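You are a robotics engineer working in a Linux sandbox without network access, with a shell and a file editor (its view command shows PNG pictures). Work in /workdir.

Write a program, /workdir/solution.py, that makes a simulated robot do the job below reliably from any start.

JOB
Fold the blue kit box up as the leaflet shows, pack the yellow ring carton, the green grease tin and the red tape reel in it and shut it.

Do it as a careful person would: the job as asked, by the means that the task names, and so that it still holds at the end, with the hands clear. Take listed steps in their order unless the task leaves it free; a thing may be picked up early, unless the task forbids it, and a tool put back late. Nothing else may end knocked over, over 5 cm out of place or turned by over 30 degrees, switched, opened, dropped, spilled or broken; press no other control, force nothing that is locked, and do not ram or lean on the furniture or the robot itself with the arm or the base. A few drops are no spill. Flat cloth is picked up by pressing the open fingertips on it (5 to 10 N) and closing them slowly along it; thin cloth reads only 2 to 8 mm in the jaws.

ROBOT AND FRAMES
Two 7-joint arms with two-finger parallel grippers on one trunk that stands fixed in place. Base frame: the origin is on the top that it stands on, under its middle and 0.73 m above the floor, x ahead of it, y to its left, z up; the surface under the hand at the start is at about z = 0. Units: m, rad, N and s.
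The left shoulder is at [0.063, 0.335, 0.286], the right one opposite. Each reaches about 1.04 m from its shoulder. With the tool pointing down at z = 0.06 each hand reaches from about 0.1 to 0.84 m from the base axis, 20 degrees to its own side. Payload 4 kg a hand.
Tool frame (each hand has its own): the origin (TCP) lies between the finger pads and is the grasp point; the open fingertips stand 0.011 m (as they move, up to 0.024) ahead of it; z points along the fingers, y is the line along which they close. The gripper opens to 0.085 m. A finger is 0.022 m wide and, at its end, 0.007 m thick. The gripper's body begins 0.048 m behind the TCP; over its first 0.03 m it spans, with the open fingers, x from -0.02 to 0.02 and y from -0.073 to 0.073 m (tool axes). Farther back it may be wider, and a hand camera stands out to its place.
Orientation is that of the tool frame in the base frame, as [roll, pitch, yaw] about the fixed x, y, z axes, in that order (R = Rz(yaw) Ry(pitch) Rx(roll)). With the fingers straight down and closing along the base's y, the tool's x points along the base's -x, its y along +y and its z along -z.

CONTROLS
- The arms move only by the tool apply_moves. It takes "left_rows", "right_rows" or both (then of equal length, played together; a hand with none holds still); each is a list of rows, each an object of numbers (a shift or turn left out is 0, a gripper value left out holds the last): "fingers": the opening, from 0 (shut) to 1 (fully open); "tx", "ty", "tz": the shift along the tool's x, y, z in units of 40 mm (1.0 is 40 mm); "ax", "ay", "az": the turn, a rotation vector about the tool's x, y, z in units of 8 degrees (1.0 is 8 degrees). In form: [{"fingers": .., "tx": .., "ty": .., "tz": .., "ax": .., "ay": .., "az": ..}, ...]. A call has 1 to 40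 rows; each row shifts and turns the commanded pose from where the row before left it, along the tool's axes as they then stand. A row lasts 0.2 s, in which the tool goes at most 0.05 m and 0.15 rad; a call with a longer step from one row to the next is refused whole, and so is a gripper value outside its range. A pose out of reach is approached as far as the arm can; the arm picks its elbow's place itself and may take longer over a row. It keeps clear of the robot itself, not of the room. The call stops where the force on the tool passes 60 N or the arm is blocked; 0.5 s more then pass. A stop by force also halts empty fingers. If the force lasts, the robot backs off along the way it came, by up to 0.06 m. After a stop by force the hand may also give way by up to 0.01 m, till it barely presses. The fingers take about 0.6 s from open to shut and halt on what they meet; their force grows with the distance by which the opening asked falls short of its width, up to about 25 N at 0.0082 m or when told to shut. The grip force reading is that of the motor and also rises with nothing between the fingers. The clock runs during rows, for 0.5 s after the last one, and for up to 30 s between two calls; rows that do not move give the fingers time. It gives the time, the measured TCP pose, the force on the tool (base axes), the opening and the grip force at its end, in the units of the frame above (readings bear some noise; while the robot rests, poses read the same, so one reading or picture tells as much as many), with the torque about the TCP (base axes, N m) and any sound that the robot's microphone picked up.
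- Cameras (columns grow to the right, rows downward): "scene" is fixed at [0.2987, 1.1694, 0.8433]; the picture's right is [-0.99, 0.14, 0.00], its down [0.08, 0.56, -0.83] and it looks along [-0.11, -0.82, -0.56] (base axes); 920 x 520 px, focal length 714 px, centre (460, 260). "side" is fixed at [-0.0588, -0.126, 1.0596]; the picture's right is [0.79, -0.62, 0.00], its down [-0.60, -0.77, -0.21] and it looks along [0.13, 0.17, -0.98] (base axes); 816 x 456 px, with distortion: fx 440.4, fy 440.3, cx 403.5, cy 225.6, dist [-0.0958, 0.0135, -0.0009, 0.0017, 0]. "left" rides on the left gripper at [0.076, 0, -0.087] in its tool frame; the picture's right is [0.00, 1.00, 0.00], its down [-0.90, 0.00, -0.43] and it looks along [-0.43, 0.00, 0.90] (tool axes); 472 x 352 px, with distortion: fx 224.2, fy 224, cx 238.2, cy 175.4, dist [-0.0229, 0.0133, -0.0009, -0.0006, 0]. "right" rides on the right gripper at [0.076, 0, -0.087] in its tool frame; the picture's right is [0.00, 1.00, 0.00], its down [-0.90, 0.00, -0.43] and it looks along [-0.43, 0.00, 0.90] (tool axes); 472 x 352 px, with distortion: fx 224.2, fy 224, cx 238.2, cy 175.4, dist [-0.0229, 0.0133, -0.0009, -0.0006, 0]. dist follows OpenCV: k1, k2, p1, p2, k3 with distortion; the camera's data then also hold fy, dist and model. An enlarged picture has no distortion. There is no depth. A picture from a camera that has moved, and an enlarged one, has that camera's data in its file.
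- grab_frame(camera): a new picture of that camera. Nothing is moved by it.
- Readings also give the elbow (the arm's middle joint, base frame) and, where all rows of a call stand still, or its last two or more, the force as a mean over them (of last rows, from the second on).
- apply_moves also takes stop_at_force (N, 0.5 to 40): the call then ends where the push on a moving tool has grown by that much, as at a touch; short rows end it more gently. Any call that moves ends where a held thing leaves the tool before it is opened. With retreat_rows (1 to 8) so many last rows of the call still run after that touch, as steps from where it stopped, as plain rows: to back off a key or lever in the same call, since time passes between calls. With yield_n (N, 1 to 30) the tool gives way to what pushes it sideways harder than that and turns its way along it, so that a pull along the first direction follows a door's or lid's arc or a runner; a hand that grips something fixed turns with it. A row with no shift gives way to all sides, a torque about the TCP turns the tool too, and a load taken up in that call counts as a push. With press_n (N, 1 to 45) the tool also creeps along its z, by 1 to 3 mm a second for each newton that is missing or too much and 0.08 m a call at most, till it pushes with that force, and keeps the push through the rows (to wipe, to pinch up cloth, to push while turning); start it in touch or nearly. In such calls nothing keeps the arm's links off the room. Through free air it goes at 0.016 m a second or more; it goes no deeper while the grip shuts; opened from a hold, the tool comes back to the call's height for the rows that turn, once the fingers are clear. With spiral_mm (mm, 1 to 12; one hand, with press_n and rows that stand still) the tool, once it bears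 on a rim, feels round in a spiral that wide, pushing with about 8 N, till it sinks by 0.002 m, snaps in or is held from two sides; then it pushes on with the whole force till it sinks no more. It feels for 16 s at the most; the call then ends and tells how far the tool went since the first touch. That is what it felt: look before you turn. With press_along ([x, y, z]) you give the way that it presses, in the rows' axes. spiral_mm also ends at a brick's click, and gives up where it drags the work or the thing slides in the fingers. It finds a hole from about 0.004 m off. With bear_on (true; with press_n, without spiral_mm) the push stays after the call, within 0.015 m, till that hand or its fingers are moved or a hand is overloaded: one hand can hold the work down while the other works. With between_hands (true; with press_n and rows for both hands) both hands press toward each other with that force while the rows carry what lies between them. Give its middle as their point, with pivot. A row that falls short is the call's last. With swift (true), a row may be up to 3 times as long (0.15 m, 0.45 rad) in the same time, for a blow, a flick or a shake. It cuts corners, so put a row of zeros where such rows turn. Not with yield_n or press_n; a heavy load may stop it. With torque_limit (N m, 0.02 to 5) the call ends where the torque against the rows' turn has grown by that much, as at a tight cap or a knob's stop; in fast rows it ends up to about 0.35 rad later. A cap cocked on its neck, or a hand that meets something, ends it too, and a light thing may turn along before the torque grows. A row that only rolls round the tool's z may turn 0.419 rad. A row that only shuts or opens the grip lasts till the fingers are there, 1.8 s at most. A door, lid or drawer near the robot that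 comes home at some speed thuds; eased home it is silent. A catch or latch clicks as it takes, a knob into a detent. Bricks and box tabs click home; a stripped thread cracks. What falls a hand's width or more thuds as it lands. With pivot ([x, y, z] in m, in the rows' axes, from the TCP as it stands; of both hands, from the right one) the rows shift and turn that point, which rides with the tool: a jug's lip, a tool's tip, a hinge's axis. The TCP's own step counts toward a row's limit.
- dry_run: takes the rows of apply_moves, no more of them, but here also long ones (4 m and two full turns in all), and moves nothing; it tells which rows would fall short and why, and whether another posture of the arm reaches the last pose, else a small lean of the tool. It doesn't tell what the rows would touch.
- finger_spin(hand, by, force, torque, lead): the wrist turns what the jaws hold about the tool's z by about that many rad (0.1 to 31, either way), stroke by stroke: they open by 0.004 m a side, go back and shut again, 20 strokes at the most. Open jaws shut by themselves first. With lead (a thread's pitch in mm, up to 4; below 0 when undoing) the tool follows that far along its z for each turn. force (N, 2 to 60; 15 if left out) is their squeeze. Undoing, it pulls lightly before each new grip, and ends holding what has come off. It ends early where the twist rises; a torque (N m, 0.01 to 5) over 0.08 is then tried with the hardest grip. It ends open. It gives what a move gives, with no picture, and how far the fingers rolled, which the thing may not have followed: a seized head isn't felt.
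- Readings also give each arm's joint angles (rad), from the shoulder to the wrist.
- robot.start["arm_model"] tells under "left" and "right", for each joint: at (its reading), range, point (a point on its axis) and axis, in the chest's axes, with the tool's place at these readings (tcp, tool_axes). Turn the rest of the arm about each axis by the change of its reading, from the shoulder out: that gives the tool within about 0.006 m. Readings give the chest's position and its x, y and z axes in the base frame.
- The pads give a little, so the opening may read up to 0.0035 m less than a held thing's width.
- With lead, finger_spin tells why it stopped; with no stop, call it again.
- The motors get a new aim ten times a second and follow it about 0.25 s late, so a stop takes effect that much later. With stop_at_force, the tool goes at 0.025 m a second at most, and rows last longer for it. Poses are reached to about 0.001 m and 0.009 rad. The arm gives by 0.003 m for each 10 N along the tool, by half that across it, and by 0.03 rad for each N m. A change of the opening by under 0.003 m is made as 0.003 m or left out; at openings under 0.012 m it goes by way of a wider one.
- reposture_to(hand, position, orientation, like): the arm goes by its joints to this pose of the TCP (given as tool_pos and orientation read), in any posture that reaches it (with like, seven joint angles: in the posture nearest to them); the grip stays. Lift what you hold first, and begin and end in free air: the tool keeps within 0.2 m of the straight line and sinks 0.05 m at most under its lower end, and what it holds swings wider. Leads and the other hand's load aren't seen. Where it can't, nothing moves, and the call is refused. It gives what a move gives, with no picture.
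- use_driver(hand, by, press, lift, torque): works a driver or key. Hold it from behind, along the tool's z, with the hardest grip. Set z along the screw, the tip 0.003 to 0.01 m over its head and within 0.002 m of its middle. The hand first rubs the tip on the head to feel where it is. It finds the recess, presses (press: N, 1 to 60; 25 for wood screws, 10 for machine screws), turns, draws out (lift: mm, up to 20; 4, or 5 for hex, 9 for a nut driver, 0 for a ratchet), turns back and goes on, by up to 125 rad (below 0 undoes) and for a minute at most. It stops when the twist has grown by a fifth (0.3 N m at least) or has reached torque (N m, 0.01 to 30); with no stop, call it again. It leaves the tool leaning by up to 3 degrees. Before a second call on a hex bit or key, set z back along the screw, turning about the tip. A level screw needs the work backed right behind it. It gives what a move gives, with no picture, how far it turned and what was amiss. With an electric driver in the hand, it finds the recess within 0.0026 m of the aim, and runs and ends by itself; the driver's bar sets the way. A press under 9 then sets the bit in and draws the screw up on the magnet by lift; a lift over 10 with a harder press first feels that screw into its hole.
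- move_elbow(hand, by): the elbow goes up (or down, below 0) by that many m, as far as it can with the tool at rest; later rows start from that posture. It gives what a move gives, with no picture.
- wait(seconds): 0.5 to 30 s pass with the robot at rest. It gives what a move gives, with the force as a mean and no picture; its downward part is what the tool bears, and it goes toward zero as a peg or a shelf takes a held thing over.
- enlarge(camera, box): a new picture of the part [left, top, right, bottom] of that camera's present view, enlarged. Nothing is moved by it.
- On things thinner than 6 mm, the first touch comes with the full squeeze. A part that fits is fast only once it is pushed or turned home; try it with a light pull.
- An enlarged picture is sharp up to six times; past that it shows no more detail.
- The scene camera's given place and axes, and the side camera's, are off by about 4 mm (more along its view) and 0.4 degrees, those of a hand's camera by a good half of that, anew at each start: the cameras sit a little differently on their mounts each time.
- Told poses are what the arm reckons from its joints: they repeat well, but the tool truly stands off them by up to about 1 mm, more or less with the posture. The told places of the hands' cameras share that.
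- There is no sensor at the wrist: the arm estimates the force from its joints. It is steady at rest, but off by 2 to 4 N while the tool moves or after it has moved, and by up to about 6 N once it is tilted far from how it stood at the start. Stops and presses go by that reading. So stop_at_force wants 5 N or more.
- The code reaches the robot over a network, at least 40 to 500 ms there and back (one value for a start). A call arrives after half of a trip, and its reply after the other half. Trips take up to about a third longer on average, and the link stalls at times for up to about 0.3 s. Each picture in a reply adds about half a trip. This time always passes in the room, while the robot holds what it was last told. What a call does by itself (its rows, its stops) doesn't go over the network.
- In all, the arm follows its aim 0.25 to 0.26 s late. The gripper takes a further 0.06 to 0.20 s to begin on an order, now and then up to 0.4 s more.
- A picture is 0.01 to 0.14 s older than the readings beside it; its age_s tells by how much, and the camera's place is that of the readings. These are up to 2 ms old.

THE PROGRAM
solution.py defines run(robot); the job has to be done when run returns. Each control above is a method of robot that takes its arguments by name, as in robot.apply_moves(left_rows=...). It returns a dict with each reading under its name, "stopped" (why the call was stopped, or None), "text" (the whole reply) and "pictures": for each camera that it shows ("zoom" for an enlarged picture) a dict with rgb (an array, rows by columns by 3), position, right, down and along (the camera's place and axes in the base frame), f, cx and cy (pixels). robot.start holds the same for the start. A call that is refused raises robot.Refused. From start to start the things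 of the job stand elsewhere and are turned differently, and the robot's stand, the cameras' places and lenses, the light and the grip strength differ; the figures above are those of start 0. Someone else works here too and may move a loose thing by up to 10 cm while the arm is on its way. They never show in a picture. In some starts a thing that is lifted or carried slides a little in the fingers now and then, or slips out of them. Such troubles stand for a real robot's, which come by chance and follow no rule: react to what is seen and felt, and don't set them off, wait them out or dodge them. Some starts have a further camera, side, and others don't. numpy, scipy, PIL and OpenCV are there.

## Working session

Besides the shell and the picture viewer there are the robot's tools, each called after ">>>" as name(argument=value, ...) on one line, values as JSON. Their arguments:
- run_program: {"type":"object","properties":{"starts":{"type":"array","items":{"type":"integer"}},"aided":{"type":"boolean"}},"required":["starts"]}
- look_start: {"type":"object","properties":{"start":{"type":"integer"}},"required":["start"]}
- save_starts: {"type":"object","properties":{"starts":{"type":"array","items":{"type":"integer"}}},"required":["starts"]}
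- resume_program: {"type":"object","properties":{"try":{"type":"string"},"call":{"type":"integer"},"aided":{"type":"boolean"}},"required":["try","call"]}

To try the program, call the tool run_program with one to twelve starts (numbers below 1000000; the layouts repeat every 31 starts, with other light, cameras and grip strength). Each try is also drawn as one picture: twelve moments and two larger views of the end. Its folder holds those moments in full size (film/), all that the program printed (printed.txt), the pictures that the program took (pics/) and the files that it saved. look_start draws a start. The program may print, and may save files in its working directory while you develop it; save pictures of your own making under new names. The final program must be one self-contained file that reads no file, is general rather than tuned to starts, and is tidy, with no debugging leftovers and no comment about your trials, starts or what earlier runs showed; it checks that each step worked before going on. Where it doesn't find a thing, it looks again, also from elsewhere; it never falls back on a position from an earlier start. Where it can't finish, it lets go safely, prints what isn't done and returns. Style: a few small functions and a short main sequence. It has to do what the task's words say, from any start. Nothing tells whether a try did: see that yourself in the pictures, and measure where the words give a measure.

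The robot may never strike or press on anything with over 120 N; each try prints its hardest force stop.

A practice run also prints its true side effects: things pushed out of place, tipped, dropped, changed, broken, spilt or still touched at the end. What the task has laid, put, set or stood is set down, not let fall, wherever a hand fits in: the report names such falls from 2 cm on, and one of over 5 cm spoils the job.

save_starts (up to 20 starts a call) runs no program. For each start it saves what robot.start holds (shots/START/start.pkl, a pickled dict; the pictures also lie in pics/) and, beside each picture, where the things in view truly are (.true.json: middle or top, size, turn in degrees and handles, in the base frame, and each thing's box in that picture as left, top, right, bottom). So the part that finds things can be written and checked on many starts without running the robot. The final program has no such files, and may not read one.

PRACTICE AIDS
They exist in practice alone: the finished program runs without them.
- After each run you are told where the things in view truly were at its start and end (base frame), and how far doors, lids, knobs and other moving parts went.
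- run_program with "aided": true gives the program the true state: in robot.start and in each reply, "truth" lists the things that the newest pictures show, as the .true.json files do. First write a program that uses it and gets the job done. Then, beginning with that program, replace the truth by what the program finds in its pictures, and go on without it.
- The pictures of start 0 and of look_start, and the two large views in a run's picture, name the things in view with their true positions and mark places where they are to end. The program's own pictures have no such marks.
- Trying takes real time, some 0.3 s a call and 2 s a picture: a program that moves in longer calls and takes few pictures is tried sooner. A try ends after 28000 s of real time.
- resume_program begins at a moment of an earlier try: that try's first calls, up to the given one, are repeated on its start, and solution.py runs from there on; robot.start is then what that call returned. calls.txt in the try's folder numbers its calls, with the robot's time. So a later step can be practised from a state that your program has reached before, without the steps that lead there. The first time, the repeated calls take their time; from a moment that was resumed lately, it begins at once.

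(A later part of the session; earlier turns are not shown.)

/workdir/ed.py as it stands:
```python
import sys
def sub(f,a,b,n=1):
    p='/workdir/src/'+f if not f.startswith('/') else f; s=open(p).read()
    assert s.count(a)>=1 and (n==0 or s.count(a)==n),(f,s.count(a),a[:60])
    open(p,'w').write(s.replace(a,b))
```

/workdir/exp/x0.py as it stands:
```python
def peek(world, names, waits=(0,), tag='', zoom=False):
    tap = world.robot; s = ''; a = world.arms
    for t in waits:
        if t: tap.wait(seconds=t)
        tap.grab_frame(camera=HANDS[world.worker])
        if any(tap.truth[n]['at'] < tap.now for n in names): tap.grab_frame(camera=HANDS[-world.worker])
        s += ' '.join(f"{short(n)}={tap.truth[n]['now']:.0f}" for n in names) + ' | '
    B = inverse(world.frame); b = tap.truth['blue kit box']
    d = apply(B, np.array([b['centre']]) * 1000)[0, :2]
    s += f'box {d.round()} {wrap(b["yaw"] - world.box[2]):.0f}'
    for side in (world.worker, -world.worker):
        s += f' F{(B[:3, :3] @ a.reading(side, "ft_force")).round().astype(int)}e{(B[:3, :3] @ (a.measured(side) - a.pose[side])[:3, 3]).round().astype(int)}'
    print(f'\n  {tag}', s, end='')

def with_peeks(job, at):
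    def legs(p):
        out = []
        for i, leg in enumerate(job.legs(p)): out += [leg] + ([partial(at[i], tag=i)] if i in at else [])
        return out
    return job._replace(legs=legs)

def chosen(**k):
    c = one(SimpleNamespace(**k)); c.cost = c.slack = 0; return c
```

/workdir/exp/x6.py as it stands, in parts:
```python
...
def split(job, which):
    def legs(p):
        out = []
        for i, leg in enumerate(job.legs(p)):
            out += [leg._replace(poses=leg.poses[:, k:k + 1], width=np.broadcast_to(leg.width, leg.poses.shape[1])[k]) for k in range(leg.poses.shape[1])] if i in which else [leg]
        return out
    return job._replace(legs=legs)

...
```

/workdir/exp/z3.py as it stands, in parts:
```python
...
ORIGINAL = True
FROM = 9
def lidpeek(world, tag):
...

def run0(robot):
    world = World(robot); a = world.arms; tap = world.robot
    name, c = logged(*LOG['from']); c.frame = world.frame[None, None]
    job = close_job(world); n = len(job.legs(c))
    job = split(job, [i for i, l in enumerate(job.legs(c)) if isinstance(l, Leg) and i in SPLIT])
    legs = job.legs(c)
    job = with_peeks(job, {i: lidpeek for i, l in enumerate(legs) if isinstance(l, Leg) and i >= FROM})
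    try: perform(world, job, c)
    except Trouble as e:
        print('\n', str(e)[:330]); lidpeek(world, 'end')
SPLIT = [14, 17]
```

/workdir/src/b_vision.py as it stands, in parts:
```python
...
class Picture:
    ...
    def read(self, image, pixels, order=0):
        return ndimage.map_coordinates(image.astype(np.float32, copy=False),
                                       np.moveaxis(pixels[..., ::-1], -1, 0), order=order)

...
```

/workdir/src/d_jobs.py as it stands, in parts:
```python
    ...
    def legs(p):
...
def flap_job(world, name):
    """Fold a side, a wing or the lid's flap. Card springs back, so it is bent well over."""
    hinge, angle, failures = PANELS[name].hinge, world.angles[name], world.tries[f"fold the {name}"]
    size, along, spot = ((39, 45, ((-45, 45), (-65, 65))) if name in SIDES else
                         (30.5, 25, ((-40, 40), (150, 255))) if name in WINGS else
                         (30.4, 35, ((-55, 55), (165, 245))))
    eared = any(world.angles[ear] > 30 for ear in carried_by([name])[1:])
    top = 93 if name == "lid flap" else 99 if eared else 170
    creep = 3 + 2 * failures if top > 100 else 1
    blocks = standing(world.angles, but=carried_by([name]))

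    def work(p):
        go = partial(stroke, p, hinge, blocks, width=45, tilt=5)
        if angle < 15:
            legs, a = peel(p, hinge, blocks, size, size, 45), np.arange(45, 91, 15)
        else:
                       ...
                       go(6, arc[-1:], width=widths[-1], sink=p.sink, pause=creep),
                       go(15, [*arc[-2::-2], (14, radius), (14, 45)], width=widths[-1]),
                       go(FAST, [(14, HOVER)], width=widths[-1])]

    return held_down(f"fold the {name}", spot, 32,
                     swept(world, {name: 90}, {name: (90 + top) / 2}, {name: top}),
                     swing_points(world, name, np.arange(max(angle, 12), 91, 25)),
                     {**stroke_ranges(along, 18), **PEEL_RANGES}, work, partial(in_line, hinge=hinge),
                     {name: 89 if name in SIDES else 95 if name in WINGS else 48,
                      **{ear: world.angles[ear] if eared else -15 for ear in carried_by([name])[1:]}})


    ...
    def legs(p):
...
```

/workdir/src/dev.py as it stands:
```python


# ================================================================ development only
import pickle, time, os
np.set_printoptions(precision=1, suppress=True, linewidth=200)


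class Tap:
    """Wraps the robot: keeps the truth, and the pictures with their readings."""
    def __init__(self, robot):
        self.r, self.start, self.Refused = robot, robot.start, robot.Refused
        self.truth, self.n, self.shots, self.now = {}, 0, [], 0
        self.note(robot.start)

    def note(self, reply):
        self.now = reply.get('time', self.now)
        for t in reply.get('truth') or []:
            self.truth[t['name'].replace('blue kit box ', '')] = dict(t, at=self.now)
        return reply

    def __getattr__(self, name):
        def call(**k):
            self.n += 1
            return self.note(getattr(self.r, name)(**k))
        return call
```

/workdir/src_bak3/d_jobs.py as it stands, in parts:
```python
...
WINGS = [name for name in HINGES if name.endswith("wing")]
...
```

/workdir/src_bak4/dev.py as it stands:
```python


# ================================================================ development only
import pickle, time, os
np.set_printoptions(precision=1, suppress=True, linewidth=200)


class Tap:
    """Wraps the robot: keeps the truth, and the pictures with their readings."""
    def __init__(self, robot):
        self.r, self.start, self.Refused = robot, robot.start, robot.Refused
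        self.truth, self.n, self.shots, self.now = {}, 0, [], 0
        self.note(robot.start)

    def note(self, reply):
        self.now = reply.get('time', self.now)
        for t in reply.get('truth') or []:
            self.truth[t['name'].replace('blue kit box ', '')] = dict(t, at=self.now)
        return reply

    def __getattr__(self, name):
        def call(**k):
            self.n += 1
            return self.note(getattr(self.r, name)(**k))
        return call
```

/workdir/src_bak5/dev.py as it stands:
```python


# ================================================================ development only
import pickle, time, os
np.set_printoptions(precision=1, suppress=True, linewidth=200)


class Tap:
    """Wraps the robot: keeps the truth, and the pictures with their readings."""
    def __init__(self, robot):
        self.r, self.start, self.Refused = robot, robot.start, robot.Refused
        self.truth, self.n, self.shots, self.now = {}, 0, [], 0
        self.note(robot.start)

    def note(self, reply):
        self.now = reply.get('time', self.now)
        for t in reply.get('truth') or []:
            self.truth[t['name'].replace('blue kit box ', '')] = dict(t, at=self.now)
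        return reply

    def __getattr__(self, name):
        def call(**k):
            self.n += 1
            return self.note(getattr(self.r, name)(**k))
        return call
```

>>> resume_program(try="110_start117", call=339, aided=true)

```text
start 117: the program ran to its end; ended at 990 s after 78 calls; force stops 0; side effects: kit box flap is still touched; picture: runs/112_start117/film.png
truly, at the start (base frame, m): blue kit box middle [0.149, -0.158, 0.002], turned 164.0 degrees; yellow ring carton middle [-0.005, 0.222, 0.009], turned 54.0 degrees; blue kit box inside top [0.148, -0.16, 0.003], turned 164.0 degrees; red tape reel middle [0.292, -0.361, 0.009], turned -136.0 degrees; leaflet middle [0.471, -0.248, 0.133], turned -91.0 degrees; blue kit box left front ear middle [0.273, -0.087, 0.002], turned to 0.0 degrees (shut 90.0, open 0.0); blue kit box inner wall middle [0.188, -0.017, 0.002], turned to 0.0 degrees (shut 90.0, open 0.0); blue kit box wall top middle [0.182, -0.039, 0.002], turned to 0.0 degrees (shut 90.0, open 0.0); blue kit box left side middle [0.246, -0.185, 0.002], turned to 0.0 degrees (shut 90.0, open 0.0); blue kit box front wall middle [0.176, -0.061, 0.002], turned to -0.0 degrees (shut 90.0, open 0.0); blue kit box left lid wing middle [0.183, -0.375, 0.002], turned to 0.0 degrees (shut 90.0, open 0.0); blue kit box left back ear middle [0.219, -0.282, 0.002], turned to 0.0 degrees (shut 90.0, open 0.0); blue kit box right front ear middle [0.079, -0.032, 0.002], turned to 0.0 degrees (shut 90.0, open 0.0)
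truly, at the end (base frame, m): blue kit box middle [0.326, 0.227, 0.002], turned 170.0 degrees; yellow ring carton middle [0.317, 0.189, 0.012], turned 169.0 degrees; blue kit box inside top [0.325, 0.226, 0.003], turned 170.0 degrees; green grease tin middle [0.361, 0.246, 0.012], turned 113.0 degrees; red tape reel middle [0.298, 0.247, 0.012], turned -148.0 degrees; blue kit box lid flap middle [0.335, 0.283, 0.125], turned to 19.1 degrees (shut 90.0, open 0.0); blue kit box wall top middle [0.339, 0.305, 0.04], turned to 92.0 degrees (shut 90.0, open 0.0); blue kit box lid middle [0.322, 0.205, 0.081], turned to 67.2 degrees (shut 90.0, open 0.0); blue kit box back wall middle [0.311, 0.144, 0.021], turned to 80.6 degrees (shut 90.0, open 0.0); blue kit box left back ear middle [0.37, 0.14, 0.021], turned to 89.0 degrees (shut 90.0, open 0.0); blue kit box inner wall middle [0.339, 0.301, 0.021], turned to 87.0 degrees (shut 90.0, open 0.0); blue kit box front wall middle [0.34, 0.308, 0.021], turned to 89.2 degrees (shut 90.0, open 0.0); blue kit box right back ear middle [0.254, 0.16, 0.021], turned to 88.8 degrees (shut 90.0, open 0.0); blue kit box left lid wing middle [0.399, 0.201, 0.07], turned to 90.1 degrees (shut 90.0, open 0.0); blue kit box left front ear middle [0.396, 0.295, 0.021], turned to 89.5 degrees (shut 90.0, open 0.0); blue kit box right lid wing middle [0.249, 0.228, 0.07], turned to 94.3 degrees (shut 90.0, open 0.0)
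truly, parts that move: blue kit box left front ear turns from 90 (shut) to 0 (open) degrees: 0 at the start, -41.9 to 90.1 on the way, 89.5 at the end; blue kit box inner wall turns from 90 (shut) to 0 (open) degrees: 0 at the start, 0 to 100.7 on the way, 87 at the end; blue kit box wall top turns from 90 (shut) to 0 (open) degrees: 0 at the start, 0 to 92.3 on the way, 92 at the end; blue kit box left side turns from 90 (shut) to 0 (open) degrees: 0 at the start, 0 to 148.2 on the way, 90 at the end; blue kit box front wall turns from 90 (shut) to 0 (open) degrees: -0 at the start, -0 to 90.7 on the way, 89.2 at the end; blue kit box left lid wing turns from 90 (shut) to 0 (open) degrees: 0 at the start, 0 to 164.5 on the way, 90.1 at the end; blue kit box left back ear turns from 90 (shut) to 0 (open) degrees: 0 at the start, -42 to 91.4 on the way, 89 at the end; blue kit box right front ear turns from 90 (shut) to 0 (open) degrees: 0 at the start, -41.4 to 90 on the way, 89.5 at the end
F[1 1 2]e[0 0 1]
  14 bw=91? l=62 lf=55 llw=90 rlw=94 tip[-82.1  99. ] box[ 1. -1.]-0 F[-1  0  0]e[1 1 0] F[0 0 1]e[0 0 1]
  15 bw=91? l=64 lf=53 llw=90 rlw=94 tip[-85.2  91.4] box[ 1. -1.]-0 F[-1  0  0]e[1 1 0] F[0 0 2]e[0 0 1]
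  16 bw=91? l=68 lf=51 llw=90 rlw=94 tip[-88.3  82.9] box[1. 0.]-0 F[-1  0  0]e[1 1 0] F[0 0 2]e[0 0 1]
  17 bw=90 l=68 lf=51 llw=90 rlw=94? tip[-88.1  83.8] box[1. 0.]-0 F[0 0 1]e[ 0  0 -1] F[0 0 2]e[0 0 1]
  18 bw=90 l=68 lf=51 llw=90 rlw=94? tip[-88.1  83.8] box[1. 0.]-0 F[-1  1  0]e[ 0  0 -1] F[0 0 2]e[0 0 1]
  19 bw=90 l=70 lf=50 llw=90 rlw=94? tip[-89.3  78.3] box[1. 1.]-0 F[-1  1  0]e[0 0 0] F[1 0 2]e[0 0 1]
  20 bw=90 l=73 lf=50 llw=90 rlw=94? tip[-90.8  70.5] box[1. 1.]-0 F[-1  1  0]e[ 0  0 -1] F[ 0 -1  2]e[ 0 -1  1]
  21 bw=89 l=75 lf=51 llw=90 rlw=94? tip[-90.5  66.3] box[1. 1.]-0 F[-1  2 -1]e[ 0  0 -1] F[-1 -3  2]e[ 0 -1  2]
  22 bw=88 l=79 lf=50 llw=90 rlw=94? tip[-91.   59.4] box[1. 1.]-0 F[-1  2 -1]e[ 0  1 -1] F[ 0 -1  3]e[0 0 1]
  23 bw=87 l=81 lf=47 llw=90 rlw=94? tip[-91.8  55.6] box[1. 0.]-0 F[-1  1 -2]e[0 0 0] F[0 0 2]e[0 0 1]
  24 bw=85 l=83 lf=47 llw=90 rlw=94? tip[-90.8  55.5] box[1. 0.]-0 F[-1  2 -1]e[ 0  1 -1] F[ 0 -3  2]e[-1 -2  2]
  25 bw=85 l=83 lf=47 llw=90 rlw=94? tip[-90.8  55.2] box[1. 2.]-0 F[0 5 0]e[ 0  2 -1] F[ 0 -6  3]e[-1 -3  2]
  26 bw=87 l=82 lf=46 llw=90 rlw=94 tip[-92.6  50.9] box[0. 0.]-0 F[0 0 0]e[0 0 0] F[0 1 2]e[0 0 1]
  27 bw=90 l=88 lf=15 llw=90 rlw=94 tip[-101.3   39.9] box[1. 0.]-0 F[0 0 0]e[0 0 0] F[0 1 8]e[0 0 4]
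  28 bw=89 l=85 lf=36 llw=90 rlw=94? tip[-96.9  42.7] box[1. 0.]-0 F[0 0 0]e[0 0 0] F[1 0 0]e[0 0 1]
  29 bw=84 l=77 lf=38 llw=90 rlw=94 tip[-89.2  79.2] box[ 0. -1.]-0 F[0 0 0]e[1 0 0] F[ 0 -1  0]e[0 0 1]
  31 bw=86 l=88 lf=38 llw=90 rlw=94 tip[-94.7  39.3] box[ 0. -1.]-0 F[0 0 0]e[0 0 0] F[-1 -1  2]e[ 0 -1  1]
  33 bw=86 l=90 lf=31 llw=90 rlw=94 tip[-96.3  37. ] box[ 0. -1.]-0 F[0 0 0]e[0 0 0] F[ 0 -1  3]e[-1 -1  2]
  35 bw=87 l=92 lf=13 llw=90 rlw=94? tip[-99.2  41.1] box[ 0. -1.]-0 F[0 0 0]e[0 0 0] F[1 0 5]e[-1 -1  3]
  37 bw=87 l=92 lf=-2 llw=90 rlw=94? tip[-99.3  46. ] box[ 0. -1.]-0 F[0 0 0]e[0 0 0] F[ 1 -1 10]e[-1 -1  5]
  39 bw=86 l=87 lf=15 llw=90 rlw=94 tip[-97.8  56.9] box[0. 0.]-0 F[0 0 0]e[0 0 0] F[ 0 -1  2]e[ 0 -1  1]
  40 bw=86 l=87 lf=15 llw=90 rlw=94 tip[-97.8  56.9] box[0. 0.]-0 F[-1  0  0]e[ 0  1 -1] F[ 0 -1  2]e[ 0 -1  1]
  41 bw=81 l=67 lf=19 llw=90 rlw=94 tip[-70.7 129.9] box[0. 0.]-0 F[-1  0  0]e[ 0  0 -1] F[-2  1  0]e[ 0 -1  2]>67   end 988s cpu 6
```

```bash
cd /workdir; head -8 runs/112_start117/printed.txt | cut -c1-200; cat vlog.py; cat cl2.py; cat cl1.py; ls *.md *.txt 2>/dev/null; nproc
```

```text
[340] shut R0/0
  9 bw=24? l=50 lf=46 llw=90 rlw=94 tip[146.9 191.3] box[1. 0.]-0 F[-2  0  1]e[0 0 0] F[ 2 -1  6]e[-1 -1  3]
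  10 bw=24? l=50 lf=46 llw=90 rlw=94 tip[146.9 191.3] box[1. 0.]-0 F[-1  0  1]e[0 0 0] F[0 0 0]e[0 0 1]
  11 bw=91 l=50 lf=46 llw=90 rlw=94 tip[-66.9 136.2] box[1. 0.]-0 F[-1  0  1]e[0 0 0] F[1 1 1]e[-1  0  1]
  12 bw=91? l=61 lf=46 llw=90 rlw=94 tip[-83. 105.] box[ 2. -2.]1 F[-2  0  1]e[0 1 0] F[1 1 1]e[-1  0  1]
  13 bw=91? l=61 lf=46 llw=90 rlw=94 tip[-83.1 104.7] box[ 2. -2.]1 F[-2  1  1]e[1 1 0] F[1 1 2]e[0 0 1]
  14 bw=91? l=62 lf=55 llw=90 rlw=94 tip[-82.1  99. ] box[ 1. -1.]-0 F[-1  0  0]e[1 1 0] F[0 0 1]e[0 0 1]
  15 bw=91? l=64 lf=53 llw=90 rlw=94 tip[-85.2  91.4] box[ 1. -1.]-0 F[-1  0  0]e[1 1 0] F[0 0 2]e[0 0 1]
# offline access to logged pictures and looks
import sys,os,glob,pickle
os.environ['OMP_NUM_THREADS']=os.environ['OPENBLAS_NUM_THREADS']='1'
exec(''.join(open(f).read() for f in sorted(glob.glob('/workdir/src/[a-e]_*.py'))+['/workdir/src/dev.py']))
cv2.setNumThreads(1)
from PIL import Image
short = lambda n: ''.join(w[0] for w in n.split())
NAMES=['x','y','yaw']+[short(n) for n in HINGES]
class Log:
    def __init__(s,folder):
        s.folder='/workdir/runs/'+folder; s.L=pickle.load(open(s.folder+'/log.pkl','rb'))
        files=sorted(glob.glob(s.folder+'/pics/*.png'),key=lambda f:(int(os.path.basename(f).split('_')[0]),f)); first=[f for f in files if os.path.basename(f).startswith('000_')]; rest=[f for f in files if f not in first]
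        s.files=[]
        for p in s.L['pics']:
            if p['first']: s.files.append(s.folder+f"/pics/000_{p['camera']}.png")
            else:
                while not rest[0].endswith(p['camera']+'.png'): rest.pop(0)
                s.files.append(rest.pop(0))
        s.looks=s.L['looks']
    def rgb(s,i): return np.array(Image.open(s.files[i]).convert('RGB'))
    def pic(s,i):
        p=s.L['pics'][i]; P=Picture(p['camera'],dict(p['data'],rgb=s.rgb(i)),[q for q in s.L['pics'] if q['camera']==p['camera']][-1]['mount'],p['balls']); P.file=s.files[i]
        d=p['data']; lens=np.eye(3); lens[:2,:2],lens[:2,2]=np.diag(P.focal),P.centre
        P.show=cv2.undistort(s.rgb(i),lens,np.array(d.get('dist',np.zeros(5)),float)); return P
RUNS=['055_start12','055_start15','058_start4','058_start8','066_start3','066_start9','069_start11','069_start5','088_start11','088_start14','088_start2','088_start3','088_start6']
def draw(P,values,k=3,crop=True):
    im=cv2.resize(P.show,None,fx=k,fy=k,interpolation=cv2.INTER_CUBIC)
    marks,px,nr=blue_borders(P,box_state(values)); ok=abs(border_offsets(P,px,nr,3))<2
    for p,o in zip(px,ok): cv2.circle(im,tuple(((p+.5)*k).astype(int)),2,(0,255,0) if o else (255,0,0),-1)
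    return im
exec(open('vlog.py').read())
def show(tag,f): print(tag,f'{f.share:.2f}',f.values[[0,1,2,3,6,7,8]])
for run in sys.argv[1:]:
    L=Log(run); l=[l for l in L.looks if l['kind']=='box'][-1]; P=[L.pic(i) for i in l['pics']]
    print(run,'true',l['true'][[0,1,2,3,6,7,8]],'fit',l['fit'][[0,1,2,3,6,7,8]],f"{l['ok']:.2f}")
    for lid in (84,94):
        v=with_angles(l['prior'],{'back wall':87,'lid':lid,'lid flap':85})
        show(f'  {lid} sure',fit_box(P,v)); show(f'  {lid} lid ',fit_box(P,v,['lid']))
import sys,os,glob
exec(''.join(open(f).read() for f in sorted(glob.glob('src/[a-e]_*.py'))+['src/dev.py']))
w=SimpleNamespace(angles={**dict.fromkeys(HINGES,90.),'back wall':26,'lid':0,'lid flap':50})
job=close_job(w)
p=one(SimpleNamespace(**{k:0 for k in job.ranges})); p.frame=shift()
for i,l in enumerate(job.legs(p)):
    if isinstance(l,Leg) and l.role==HELPER and i>12:
        for P in l.poses[0]:
            print(i,apply(P,np.array([(11,0,tip(0)),(-11,0,tip(0))]))[:,1:].ravel())
2
```

```bash
cd /workdir; cp -r src src_bak6; python - <<'E'
import sys; sys.path.insert(0,'/workdir')
from ed import sub
sub('d_jobs.py','top = 93 if name == "lid flap"','top = 130 if name == "lid flap"')
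sub('d_jobs.py','95 if name in WINGS else 48,','95 if name in WINGS else 68,')
s=open('exp/z3.py').read()
s=s[:s.index('def run0')]+'''
SPLIT = [14, 17]
perform_plain = perform
def perform(world, job, c):
    if 'shut' in job.name:
        job = split(job, [i for i, l in enumerate(job.legs(c)) if isinstance(l, Leg) and i in SPLIT])
        job = with_peeks(job, {i: lidpeek for i, l in enumerate(job.legs(c)) if isinstance(l, Leg) and i >= FROM})
    perform_plain(world, job, c)
'''
open('exp/z5.py','w').write(s.replace('FROM = 9','FROM = 14'))
E
./mk2 exp/r1.py exp/x0.py exp/x6.py exp/z5.py; sed -n 214,218p runs/110_start117/calls.txt
```

```text
214 577.9 s apply_moves
215 578.4 s grab_frame
216 579.2 s grab_frame
217 583.2 s apply_moves
218 585.3 s reposture_to
```

>>> resume_program(try="110_start117", call=216, aided=true)

```text
start 117: the program ran to its end; ended at 1678 s after 532 calls; force stops 0; side effects: none; picture: runs/113_start117/film.png
truly, at the start (base frame, m): blue kit box middle [0.149, -0.158, 0.002], turned 164.0 degrees; yellow ring carton middle [-0.005, 0.222, 0.009], turned 54.0 degrees; blue kit box inside top [0.148, -0.16, 0.003], turned 164.0 degrees; red tape reel middle [0.292, -0.361, 0.009], turned -136.0 degrees; leaflet middle [0.471, -0.248, 0.133], turned -91.0 degrees; blue kit box left front ear middle [0.273, -0.087, 0.002], turned to 0.0 degrees (shut 90.0, open 0.0); blue kit box inner wall middle [0.188, -0.017, 0.002], turned to 0.0 degrees (shut 90.0, open 0.0); blue kit box wall top middle [0.182, -0.039, 0.002], turned to 0.0 degrees (shut 90.0, open 0.0); blue kit box left side middle [0.246, -0.185, 0.002], turned to 0.0 degrees (shut 90.0, open 0.0); blue kit box front wall middle [0.176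, -0.061, 0.002], turned to -0.0 degrees (shut 90.0, open 0.0); blue kit box left lid wing middle [0.183, -0.375, 0.002], turned to 0.0 degrees (shut 90.0, open 0.0); blue kit box left back ear middle [0.219, -0.282, 0.002], turned to 0.0 degrees (shut 90.0, open 0.0); blue kit box right front ear middle [0.079, -0.032, 0.002], turned to 0.0 degrees (shut 90.0, open 0.0)
truly, at the end (base frame, m): blue kit box middle [0.426, 0.237, 0.002], turned 180.0 degrees; yellow ring carton middle [0.422, 0.191, 0.012], turned -179.0 degrees; blue kit box inside top [0.426, 0.235, 0.003], turned 180.0 degrees; green grease tin middle [0.454, 0.242, 0.012], turned -165.0 degrees; red tape reel middle [0.389, 0.272, 0.012], turned 110.0 degrees; blue kit box lid flap middle [0.426, 0.159, 0.189], turned to 67.5 degrees (shut 90.0, open 0.0); blue kit box lid middle [0.426, 0.137, 0.108], turned to 43.9 degrees (shut 90.0, open 0.0); blue kit box right lid wing middle [0.35, 0.152, 0.11], turned to 94.1 degrees (shut 90.0, open 0.0); blue kit box left lid wing middle [0.503, 0.152, 0.11], turned to 90.0 degrees (shut 90.0, open 0.0); blue kit box right back ear middle [0.367, 0.158, 0.02], turned to 89.1 degrees (shut 90.0, open 0.0); blue kit box back wall middle [0.426, 0.143, 0.017], turned to 51.2 degrees (shut 90.0, open 0.0); blue kit box left back ear middle [0.485, 0.158, 0.021], turned to 89.0 degrees (shut 90.0, open 0.0); blue kit box wall top middle [0.426, 0.315, 0.04], turned to 94.6 degrees (shut 90.0, open 0.0); blue kit box right side middle [0.345, 0.237, 0.021], turned to 91.6 degrees (shut 90.0, open 0.0); blue kit box inner wall middle [0.426, 0.311, 0.021], turned to 84.4 degrees (shut 90.0, open 0.0); blue kit box front wall middle [0.426, 0.319, 0.021],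 turned to 89.3 degrees (shut 90.0, open 0.0)
truly, parts that move: blue kit box left front ear turns from 90 (shut) to 0 (open) degrees: 0 at the start, -41.9 to 90.7 on the way, 89.5 at the end; blue kit box inner wall turns from 90 (shut) to 0 (open) degrees: 0 at the start, 0 to 100.7 on the way, 84.4 at the end; blue kit box wall top turns from 90 (shut) to 0 (open) degrees: 0 at the start, 0 to 95 on the way, 94.6 at the end; blue kit box left side turns from 90 (shut) to 0 (open) degrees: 0 at the start, 0 to 148.2 on the way, 89.7 at the end; blue kit box front wall turns from 90 (shut) to 0 (open) degrees: -0 at the start, -0 to 90.7 on the way, 89.3 at the end; blue kit box left lid wing turns from 90 (shut) to 0 (open) degrees: 0 at the start, 0 to 164.5 on the way, 90 at the end; blue kit box left back ear turns from 90 (shut) to 0 (open) degrees: 0 at the start, -42 to 91.4 on the way, 89 at the end; blue kit box right front ear turns from 90 (shut) to 0 (open) degrees: 0 at the start, -41.4 to 90.6 on the way, 89.5 at the end
w=90 rlw=94 tip[-75.7  80.3] box[1. 2.]0 F[-1 -1 -1]e[0 0 0] F[ 1 -1  3]e[ 1  0 -1]
  17 bw=83 l=73 lf=71 llw=90 rlw=94 tip[-75.7  80.5] box[1. 2.]0 F[ 0 -1  0]e[0 0 0] F[ 1 -1  3]e[ 1  0 -1]
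  18 bw=83 l=72 lf=77 llw=90 rlw=94 tip[-72.9  80.1] box[ 1. -1.]0 F[-1  0  0]e[-1  0  0] F[ 2 -2  3]e[ 1  0 -1]
  19 bw=84 l=73 lf=80 llw=90 rlw=94 tip[-73.2  75.4] box[ 1. -1.]0 F[-1  0  1]e[0 0 0] F[ 1 -1  2]e[ 1  0 -1]
  20 bw=84 l=74 lf=81 llw=90 rlw=94 tip[-72.7  73.5] box[ 1. -1.]0 F[-1  0  0]e[0 0 0] F[ 1 -2  2]e[1 0 0]
  21 bw=84 l=74 lf=83 llw=90 rlw=94 tip[-71.8  72.9] box[ 1. -1.]0 F[-1  0  1]e[0 0 0] F[0 1 2]e[1 0 0]
  22 bw=84 l=74 lf=88 llw=90 rlw=94 tip[-69.8  71.2] box[ 1. -1.]1 F[-1  0  0]e[0 0 0] F[1 0 2]e[1 0 0]
  23 bw=84 l=74 lf=95 llw=90 rlw=94 tip[-66.2  69.3] box[ 1. -0.]1 F[-1  0  1]e[0 0 0] F[2 0 2]e[ 1  0 -1]
  24 bw=84 l=74 lf=102 llw=90 rlw=94 tip[-62.6  68.5] box[ 1. -0.]1 F[-1  0  1]e[0 0 0] F[ 2 -1  2]e[ 1  0 -1]
  25 bw=84 l=74 lf=108 llw=90 rlw=94 tip[-59.1  69. ] box[ 1. -0.]1 F[-1  1  1]e[0 0 0] F[ 1 -2  2]e[1 0 0]
  26 bw=84 l=74 lf=113 llw=90 rlw=94 tip[-56.5  69. ] box[ 1. -0.]1 F[-1  1  1]e[0 0 0] F[ 2 -2  2]e[1 0 0]
  27 bw=66 l=47 lf=68 llw=90 rlw=94 tip[  7.8 179.1] box[  3. -12.]1 F[-1  0  0]e[0 0 0] F[ 2 -2  0]e[ 1  0 -1]
  28 bw=62 l=48 lf=68 llw=90 rlw=94 tip[ 16.9 182.6] box[  3. -21.]1 F[-1  0  0]e[0 0 0] F[ 0 -2  0]e[1 0 0]
  29 bw=62 l=48 lf=68 llw=90 rlw=94 tip[ 17.4 182.7] box[  3. -21.]1 F[-1  0  0]e[0 0 0] F[ 2 -1  2]e[1 0 0]
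  31 bw=62 l=48 lf=68 llw=90 rlw=94 tip[ 17.1 182.5] box[  3. -21.]1 F[-1  0  0]e[0 0 0] F[ 0  0 -1]e[ 1 -1 -1]
  33 bw=62 l=48 lf=68 llw=90 rlw=94 tip[ 17.1 182.5] box[  3. -21.]1 F[-1  0  0]e[0 0 0] F[2 0 0]e[1 0 0]
  35 bw=62 l=48 lf=68 llw=90 rlw=94 tip[ 17.1 182.5] box[  3. -21.]1 F[-1  0  0]e[0 0 0] F[1 0 1]e[ 1 -1 -1]
  37 bw=62 l=48 lf=68 llw=90 rlw=94 tip[ 17.1 182.5] box[  3. -21.]1 F[-1  0  0]e[0 0 0] F[1 0 0]e[ 1 -1  0]
  39 bw=62 l=48 lf=68 llw=90 rlw=94 tip[ 17.1 182.5] box[  3. -21.]1 F[-1 -1  0]e[0 0 0] F[0 0 1]e[ 1 -1  0]
  40 bw=51 l=44 lf=68 llw=90 rlw=94 tip[ 65.1 195. ] box[  3. -21.]1 F[-1 -1 -1]e[0 0 1] F[0 0 1]e[ 1 -1  0]
  41 bw=51 l=44 lf=68 llw=90 rlw=94 tip[ 65.1 195. ] box[  3. -21.]1 F[-1 -1 -1]e[0 0 0] F[0 1 1]e[ 1 -1  0] ! y 217/237,fw 45/89,bw 90/51,l 89/44;>44 mv21  Trouble: no way was found to fold the front wall
 ! y 222/237,fw 64/89,bw 75/51,l 22/44;STOP before fold the front wall [63, 58, 58, 74, 21, 87, 88, 89, 91, 92, 94, 85, 89, 97]
end 1675s cpu 196
```

```bash
cd /workdir; cut -c1-330 runs/113_start117/printed.txt | head -120
```

```text
[216] lf R7/8>73   [235] raise L21/2>26,-0   [253] set carton L28/0 (drift 132 short 1 @258) !LOST ; [272] pack carton L2/19 [288] pack tin R9/8 [305] pack reel L11/3 [326] move L2/35 [334] shut R6/8
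  14 bw=26? l=62 lf=69 llw=90 rlw=94 tip[ 94.8 185. ] box[0. 1.]2 F[-1  1  1]e[-1  0  0] F[ 0 -1  2]e[0 0 1]
  15 bw=26? l=65 lf=70 llw=90 rlw=94 tip[ 86.2 183.1] box[0. 2.]2 F[-2  0  0]e[-1  0  0] F[0 1 3]e[0 0 0]
  16 bw=26? l=68 lf=70 llw=90 rlw=94 tip[ 78.1 181.2] box[0. 2.]1 F[-1  0  0]e[-1  0  0] F[1 0 2]e[0 0 0]
  17 bw=90 l=68 lf=70 llw=90 rlw=94? tip[-81.3  77.1] box[0. 2.]1 F[0 0 0]e[ 0  0 -1] F[2 1 2]e[0 0 0]
  18 bw=90 l=68 lf=70 llw=90 rlw=94? tip[-81.2  77.3] box[0. 2.]2 F[-1  1  0]e[ 0  0 -1] F[2 0 2]e[0 0 0]
  19 bw=90 l=68 lf=76 llw=90 rlw=94? tip[-80.1  72.1] box[0. 2.]2 F[-1  1  0]e[-1  0 -1] F[1 0 2]e[0 0 0]
  20 bw=90 l=70 lf=78 llw=90 rlw=94? tip[-79.5  68.9] box[0. 2.]2 F[-1  0  0]e[ 0  0 -1] F[ 2 -1  2]e[0 0 0]
  21 bw=90 l=70 lf=81 llw=90 rlw=94? tip[-78.   68.3] box[0. 2.]1 F[-1  1  0]e[ 0  0 -1] F[ 1 -1  3]e[0 0 0]
  22 bw=90 l=70 lf=90 llw=90 rlw=94? tip[-73.8  65.3] box[1. 1.]2 F[-1  1  0]e[ 1  0 -1] F[ 0 -1  3]e[ 0 -1  0]
  23 bw=88 l=71 lf=97 llw=90 rlw=94? tip[-69.5  63.9] box[0. 1.]2 F[-1  2  0]e[ 0  0 -1] F[ 1 -2  2]e[0 0 0]
  24 bw=87 l=72 lf=104 llw=90 rlw=94? tip[-65.1  63.1] box[1. 1.]2 F[-1  2  0]e[ 1  0 -1] F[ 1 -2  3]e[ 0 -1  1]
  25 bw=86 l=74 lf=110 llw=90 rlw=94? tip[-60.6  62.9] box[1. 1.]2 F[-1  3  0]e[ 0  0 -1] F[ 0 -2  2]e[ 0 -1  0]
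  26 bw=85 l=74 lf=114 llw=90 rlw=94? tip[-58.1  63.6] box[1. 1.]2 F[-1  3  0]e[ 1  0 -1] F[ 0 -3  2]e[ 0 -2  0]
  27 bw=59 l=43 lf=114? llw=90 rlw=94? tip[ 45.7 168.3] box[  3. -16.]2 F[0 0 0]e[ 1 -1 -1] F[ 1 -1  0]e[0 0 0]
  28 bw=58 l=43 lf=114? llw=90 rlw=94 tip[ 46.3 168.4] box[  3. -16.]2 F[0 0 0]e[ 1 -1 -1] F[0 1 1]e[0 0 0]
  29 bw=58 l=43 lf=114? llw=90 rlw=94 tip[ 47.8 168.7] box[  3. -16.]2 F[0 0 0]e[ 1 -1 -1] F[2 0 2]e[0 0 0]
  31 bw=58 l=43 lf=114? llw=90 rlw=94? tip[ 47.8 168.7] box[  3. -16.]2 F[0 0 0]e[ 1 -1 -1] F[ 0 -1  1]e[ 0 -1  0]
  33 bw=58 l=43 lf=114? llw=90 rlw=94? tip[ 47.8 168.7] box[  3. -17.]2 F[0 0 0]e[ 1 -1 -1] F[-1  0  1]e[ 0 -1  0]
  35 bw=58 l=43 lf=114? llw=90? rlw=94? tip[ 48.  168.8] box[  3. -17.]2 F[0 0 0]e[ 1 -1 -1] F[ 0 -1  2]e[ 0 -1  0]
  37 bw=58 l=43 lf=114? llw=90? rlw=94? tip[ 48.  168.8] box[  3. -17.]2 F[0 0 0]e[ 1 -1 -1] F[ 1 -1  3]e[ 0 -1  0]
  39 bw=58 l=43 lf=114? llw=90 rlw=94? tip[ 48.  168.8] box[  3. -17.]2 F[0 0 0]e[ 1 -1 -1] F[ 0 -1  0]e[ 0 -1  0]
  40 bw=58? l=43 lf=68 llw=90 rlw=94 tip[ 44.5 192.5] box[  3. -17.]2 F[-1 -1 -1]e[ 0 -1 -1] F[ 0 -1  0]e[ 0 -1  0]
  41 bw=51 l=43 lf=68 llw=90 rlw=94 tip[ 67.7 195.5] box[  3. -17.]2 F[-1  0 -1]e[ 0 -1 -1] F[0 0 0]e[ 0 -1  0] ! y 233/250,fw 50/89,bw 87/51,l 3/43;>43 mv17  [412] move L1/15 ! y 243/250,fw 50/89,bw 83/51,l 3/43; ! x 340/343,y 139/158,fw 58/89,bw 88/50; [420] move L1/17 ! y 142/158,fw 65/89,bw 87/50,l 3/43; ! y 180/189,fw 74/89
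[443] fw L10/4>89,93,86  clicks2 [461] shut R6/4
  14 bw=84 l=69 lf=67 llw=90 rlw=94 tip[-74.6  91. ] box[1. 1.]-0 F[-1  0  0]e[1 0 0] F[1 1 2]e[-1  0  0]
  15 bw=83 l=70 lf=68 llw=90 rlw=94 tip[-74.1  89.8] box[1. 1.]-0 F[-1  0  0]e[1 0 0] F[0 0 2]e[0 0 0]
  16 bw=83 l=72 lf=71 llw=90 rlw=94 tip[-75.3  82.3] box[1. 2.]-0 F[-1  0  0]e[1 0 0] F[0 0 2]e[0 0 0]
  17 bw=83 l=72 lf=71 llw=90? rlw=94 tip[-74.9  83.1] box[1. 2.]-0 F[-2 -1  1]e[0 0 0] F[1 0 2]e[0 0 0]
  18 bw=83 l=72 lf=76 llw=90? rlw=94 tip[-72.6  82.6] box[ 2. -1.]-0 F[-1  1 -1]e[1 0 0] F[ 1 -1  2]e[-1  0  0]
  19 bw=84 l=73 lf=78 llw=90? rlw=94 tip[-73.2  77.5] box[ 2. -1.]-0 F[-1  1  0]e[0 0 0] F[ 0 -2  2]e[0 0 0]
  20 bw=84 l=73 lf=81 llw=90? rlw=94 tip[-72.1  75.7] box[ 2. -1.]-0 F[-1  0  0]e[0 0 0] F[ 1 -1  1]e[-1  0  1]
  21 bw=84 l=73 lf=82 llw=90? rlw=94 tip[-71.6  76. ] box[ 1. -1.]-0 F[-1  1  0]e[0 0 0] F[ 1 -2  1]e[-1  0  0]
  22 bw=84 l=73 lf=88 llw=90? rlw=94 tip[-68.7  74. ] box[ 2. -1.]-0 F[-1  1  0]e[0 0 0] F[-1 -2  2]e[0 0 0]
  23 bw=84 l=73 lf=95 llw=90? rlw=94 tip[-65.3  72.1] box[ 1. -1.]-0 F[-1  1  0]e[0 0 0] F[ 0 -2  0]e[0 0 0]
  24 bw=84 l=73 lf=101 llw=90? rlw=94 tip[-62.3  71.4] box[ 1. -1.]-0 F[-1  1  0]e[0 0 0] F[ 0 -2  2]e[ 0 -1  0]
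  25 bw=83 l=73 lf=107 llw=90? rlw=94 tip[-59.1  71.8] box[ 1. -0.]-0 F[-1  2  0]e[0 0 0] F[-2 -3  1]e[0 0 1]
  26 bw=65 l=47 lf=68 llw=90? rlw=94 tip[  8.9 179.7] box[ -0. -12.]-2 F[-1  0  0]e[ 0 -1  1] F[ 0 -1  0]e[-1  1  0]
  27 bw=65 l=47 lf=68? llw=90? rlw=94 tip[  8.7 179.5] box[ -0. -12.]-2 F[-1  0  0]e[0 0 0] F[ 0 -1  0]e[0 0 1]
  28 bw=64 l=48 lf=68? llw=90? rlw=94 tip[ 11.  180.3] box[  1. -14.]-2 F[-1  0  0]e[0 0 0] F[ 1 -1  0]e[-1  0  0]
  29 bw=64 l=48 lf=68 llw=90 rlw=94 tip[ 11.2 180.3] box[  1. -14.]-2 F[-1  0  0]e[0 0 0] F[ 1 -2  0]e[-1  0  0]
  31 bw=64 l=48 lf=68? llw=90? rlw=94 tip[ 11.2 180.2] box[  1. -14.]-2 F[-1  0  0]e[0 0 0] F[ 0 -1  1]e[0 0 0]
  33 bw=64 l=48 lf=68? llw=90? rlw=94 tip[ 11.2 180.2] box[  1. -14.]-2 F[-1  0  0]e[0 0 0] F[1 0 1]e[ 0 -1  0]
  35 bw=64 l=48 lf=68? llw=90? rlw=94 tip[ 11.2 180.2] box[  1. -14.]-2 F[-1  0  0]e[0 0 0] F[1 0 2]e[-1 -1  0]
  37 bw=64 l=48 lf=68? llw=90? rlw=94? tip[ 11.2 180.2] box[  1. -14.]-2 F[-1  0  0]e[0 0 0] F[ 0 -1  1]e[-1 -1  0]
  39 bw=64 l=48 lf=68? llw=90? rlw=94 tip[ 11.  180.1] box[  1. -14.]-2 F[-1  0  0]e[0 0 0] F[ 0 -2  0]e[-1 -1  0]
  40 bw=64? l=44 lf=68 llw=90 rlw=94 tip[ 22.3 186.4] box[  1. -14.]-2 F[-1 -1  0]e[0 0 0] F[-1 -2  0]e[-1 -1  0]
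  41 bw=51 l=44 lf=68 llw=90 rlw=94 tip[ 65.7 195.1] box[  1. -14.]-2 F[-1 -1  0]e[ 0 -1  0] F[1 0 0]e[-1  0  1] ! x 430/426,y 185/204,fw 44/89,bw 86/51;>44 mv14  Trouble: no way was found to fold the front wall
 ! y 178/205,fw 34/89,l 93/44,lf 85/67;Trouble: no way was found to fold the front wall
 ! y 183/205,bw 91/51,l 3/44,lf 90/67;[557] fw L16/0 ! y 185/205,fw 59/89,bw 92/51,l 3/44; ! bw 74/49,l 2/43,lf 90/67;>89,95,84 mv7 clicks2 [579] shut R7/2 ! l 3/43,lf 90/67;
  14 bw=49? l=69 lf=67 llw=90 rlw=94 tip[  3.3 163.7] box[0. 1.]-0 F[0 0 0]e[0 0 0] F[1 0 2]e[ 0  0 -1]
  15 bw=49? l=71 lf=68 llw=90 rlw=94 tip[ -0.1 160.7] box[0. 1.]-0 F[0 0 0]e[0 0 0] F[0 0 2]e[ 0  0 -1]
  16 bw=49? l=73 lf=69 llw=90 rlw=94 tip[ -5.8 155. ] box[0. 2.]-0 F[-1 -1  0]e[0 0 0] F[ 0 -1  3]e[ 1  0 -1]
  17 bw=84 l=73 lf=69 llw=90? rlw=94 tip[-76.7  79.7] box[0. 2.]-0 F[-1 -1 -1]e[-1  1  0] F[ 0 -1  3]e[ 1  0 -1]
  18 bw=83 l=73 lf=74 llw=90? rlw=94 tip[-74.3  79.6] box[0. 0.]-0 F[-1  1  0]e[0 1 0] F[ 0 -1  4]e[ 0  0 -1]
  19 bw=84 l=74 lf=78 llw=90? rlw=94 tip[-74.3  74. ] box[ 0. -1.]-0 F[-2 -1  0]e[0 0 0] F[-1 -1  2]e[ 0  0 -1]
  20 bw=84 l=74 lf=80 llw=90? rlw=94 tip[-73.6  71.6] box[0. 0.]-0 F[-1  0  0]e[0 0 0] F[ 1 -1  1]e[ 1  0 -1]
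  21 bw=84 l=74 lf=82 llw=90? rlw=94 tip[-72.5  72.5] box[0. 0.]-0 F[-2  0  0]e[0 0 0] F[ 1 -2  3]e[-1  0 -1]
  22 bw=84 l=74 lf=88 llw=90? rlw=94 tip[-69.9  70. ] box[0. 0.]-0 F[-1  0  0]e[0 1 0] F[ 1 -2  3]e[ 0  0 -1]
  23 bw=84 l=74 lf=95 llw=90? rlw=94 tip[-66.2  69.6] box[0. 0.]-0 F[-1  0  0]e[0 1 0] F[ 1 -3  2]e[0 0 0]
  24 bw=84 l=74 lf=102 llw=90? rlw=94 tip[-62.6  68.8] box[0. 0.]-0 F[-1  1  0]e[0 1 0] F[ 1 -2  2]e[0 0 0]
  25 bw=84 l=74 lf=108 llw=90? rlw=94 tip[-59.2  68.2] box[0. 0.]-0 F[-1  1  0]e[0 1 0] F[ 2 -3  3]e[ 0  0 -1]
  26 bw=84 l=74 lf=112 llw=90? rlw=94 tip[-56.8  69. ] box[0. 0.]-0 F[-1  1  0]e[0 1 0] F[ 0 -3  2]e[ 0  0 -1]
  27 bw=66 l=47 lf=112? llw=90? rlw=94 tip[ 15.3 157.2] box[  0. -11.]-0 F[-2  0  0]e[0 0 0] F[0 0 1]e[ 0  0 -1]
  28 bw=62 l=47 lf=112? llw=90? rlw=94 tip[ 25.7 161.1] box[  0. -22.]-1 F[-2  0  0]e[0 0 0] F[-1 -1  1]e[1 0 0]
  29 bw=62 l=48 lf=68 llw=90 rlw=94 tip[ 19.2 183.4] box[  0. -22.]-1 F[-2  0  0]e[0 0 0] F[ 1 -1  0]e[ 0  0 -1]
  31 bw=62 l=48 lf=68? llw=90? rlw=94? tip[ 19.2 183.4] box[  0. -22.]-1 F[-2  0  0]e[0 0 0] F[ 0 -2  1]e[ 1  0 -1]
  33 bw=62 l=48 lf=68? llw=90? rlw=94? tip[ 19.2 183.4] box[  0. -22.]-1 F[-2  0  0]e[0 0 0] F[ 0 -2  0]e[ 0  0 -1]
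  35 bw=62 l=48 lf=68? llw=90? rlw=94? tip[ 19.2 183.4] box[  0. -22.]-1 F[-2  0  0]e[0 0 0] F[ 0 -1  1]e[ 1 -1 -1]
  37 bw=62 l=48 lf=68? llw=90? rlw=94? tip[ 19.2 183.4] box[  0. -22.]-1 F[-2 -1  0]e[0 0 0] F[ 0 -1  2]e[ 0 -1 -1]
  39 bw=62 l=48 lf=68? llw=90? rlw=94? tip[ 18.9 183.2] box[  0. -22.]-1 F[-2  0  0]e[0 0 0] F[ 0 -1  0]e[ 0 -1 -1]
  40 bw=62? l=44 lf=68 llw=90 rlw=94 tip[ 29.1 188.4] box[  0. -22.]-1 F[-1 -1 -1]e[0 0 0] F[ 0 -1  0]e[ 0 -1 -1]
  41 bw=51 l=44 lf=68 llw=90 rlw=94 tip[ 65.1 195. ] box[  0. -22.]-1 F[-1 -1 -1]e[0 0 0] F[ 0 -1  0]e[ 1 -1 -1] !LOST y 193/215,bw 87/51,l 85/44,lf 85/68; !LOST y 193/215,bw 87/51,l 85/44,lf 85/68; ! y 205/215,fw 72/89,bw 74/54,l 26/45;>45 mv22  [663] fw L18/1 ! y 208/215,fw 78/89,bw 71/51,l 24/44; ! bw 67/51,l 22/44,lf 86/67;>
  14 bw=83 l=70 lf=67 llw=90 rlw=94 tip[-74.2  90.7] box[1. 1.]0 F[-1 -1  0]e[0 0 0] F[ 1 -1  0]e[ 2  0 -1]
  15 bw=83 l=71 lf=68 llw=90 rlw=94 tip[-74.5  88. ] box[1. 2.]0 F[-1 -1 -1]e[0 0 0] F[-1  0  1]e[ 2  0 -1]
  16 bw=83 l=73 lf=71 llw=90 rlw=94 tip[-75.7  80.3] box[1. 2.]0 F[-1 -1 -1]e[0 0 0] F[ 1 -1  3]e[ 1  0 -1]
  17 bw=83 l=73 lf=71 llw=90 rlw=94 tip[-75.7  80.5] box[1. 2.]0 F[ 0 -1  0]e[0 0 0] F[ 1 -1  3]e[ 1  0 -1]
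  18 bw=83 l=72 lf=77 llw=90 rlw=94 tip[-72.9  80.1] box[ 1. -1.]0 F[-1  0  0]e[-1  0  0] F[ 2 -2  3]e[ 1  0 -1]
  19 bw=84 l=73 lf=80 llw=90 rlw=94 tip[-73.2  75.4] box[ 1. -1.]0 F[-1  0  1]e[0 0 0] F[ 1 -1  2]e[ 1  0 -1]
  20 bw=84 l=74 lf=81 llw=90 rlw=94 tip[-72.7  73.5] box[ 1. -1.]0 F[-1  0  0]e[0 0 0] F[ 1 -2  2]e[1 0 0]
  21 bw=84 l=74 lf=83 llw=90 rlw=94 tip[-71.8  72.9] box[ 1. -1.]0 F[-1  0  1]e[0 0 0] F[0 1 2]e[1 0 0]
  22 bw=84 l=74 lf=88 llw=90 rlw=94 tip[-69.8  71.2] box[ 1. -1.]1 F[-1  0  0]e[0 0 0] F[1 0 2]e[1 0 0]
  23 bw=84 l=74 lf=95 llw=90 rlw=94 tip[-66.2  69.3] box[ 1. -0.]1 F[-1  0  1]e[0 0 0] F[2 0 2]e[ 1  0 -1]
  24 bw=84 l=74 lf=102 llw=90 rlw=94 tip[-62.6  68.5] box[ 1. -0.]1 F[-1  0  1]e[0 0 0] F[ 2 -1  2]e[ 1  0 -1]
  25 bw=84 l=74 lf=108 llw=90 rlw=94 tip[-59.1  69. ] box[ 1. -0.]1 F[-1  1  1]e[0 0 0] F[ 1 -2  2]e[1 0 0]
  26 bw=84 l=74 lf=113 llw=90 rlw=94 tip[-56.5  69. ] box[ 1. -0.]1 F[-1  1  1]e[0 0 0] F[ 2 -2  2]e[1 0 0]
  27 bw=66 l=47 lf=68 llw=90 rlw=94 tip[  7.8 179.1] box[  3. -12.]1 F[-1  0  0]e[0 0 0] F[ 2 -2  0]e[ 1  0 -1]
  28 bw=62 l=48 lf=68 llw=90 rlw=94 tip[ 16.9 182.6] box[  3. -21.]1 F[-1  0  0]e[0 0 0] F[ 0 -2  0]e[1 0 0]
  29 bw=62 l=48 lf=68 llw=90 rlw=94 tip[ 17.4 182.7] box[  3. -21.]1 F[-1  0  0]e[0 0 0] F[ 2 -1  2]e[1 0 0]
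  31 bw=62 l=48 lf=68 llw=90 rlw=94 tip[ 17.1 182.5] box[  3. -21.]1 F[-1  0  0]e[0 0 0] F[ 0  0 -1]e[ 1 -1 -1]
  33 bw=62 l=48 lf=68 llw=90 rlw=94 tip[ 17.1 182.5] box[  3. -21.]1 F[-1  0  0]e[0 0 0] F[2 0 0]e[1 0 0]
  35 bw=62 l=48 lf=68 llw=90 rlw=94 tip[ 17.1 182.5] box[  3. -21.]1 F[-1  0  0]e[0 0 0] F[1 0 1]e[ 1 -1 -1]
  37 bw=62 l=48 lf=68 llw=90 rlw=94 tip[ 17.1 182.5] box[  3. -21.]1 F[-1  0  0]e[0 0 0] F[1 0 0]e[ 1 -1  0]
  39 bw=62 l=48 lf=68 llw=90 rlw=94 tip[ 17.1 182.5] box[  3. -21.]1 F[-1 -1  0]e[0 0 0] F[0 0 1]e[ 1 -1  0]
  40 bw=51 l=44 lf=68 llw=90 rlw=94 tip[ 65.1 195. ] box[  3. -21.]1 F[-1 -1 -1]e[0 0 1] F[0 0 1]e[ 1 -1  0]
  41 bw=51 l=44 lf=68 llw=90 rlw=94 tip[ 65.1 195. ] box[  3. -21.]1 F[-1 -1 -1]e[0 0 0] F[0 1 1]e[ 1 -1  0] ! y 217/237,fw 45/89,bw 90/51,l 89/44;>44 mv21  Trouble: no way was found to fold the front wall
 ! y 222/237,fw 64/89,bw 75/51,l 22/44;STOP before fold the front wall [63, 58, 58, 74, 21, 87, 88, 89, 91, 92, 94, 85, 89, 97]
end 1675s cpu 196
```

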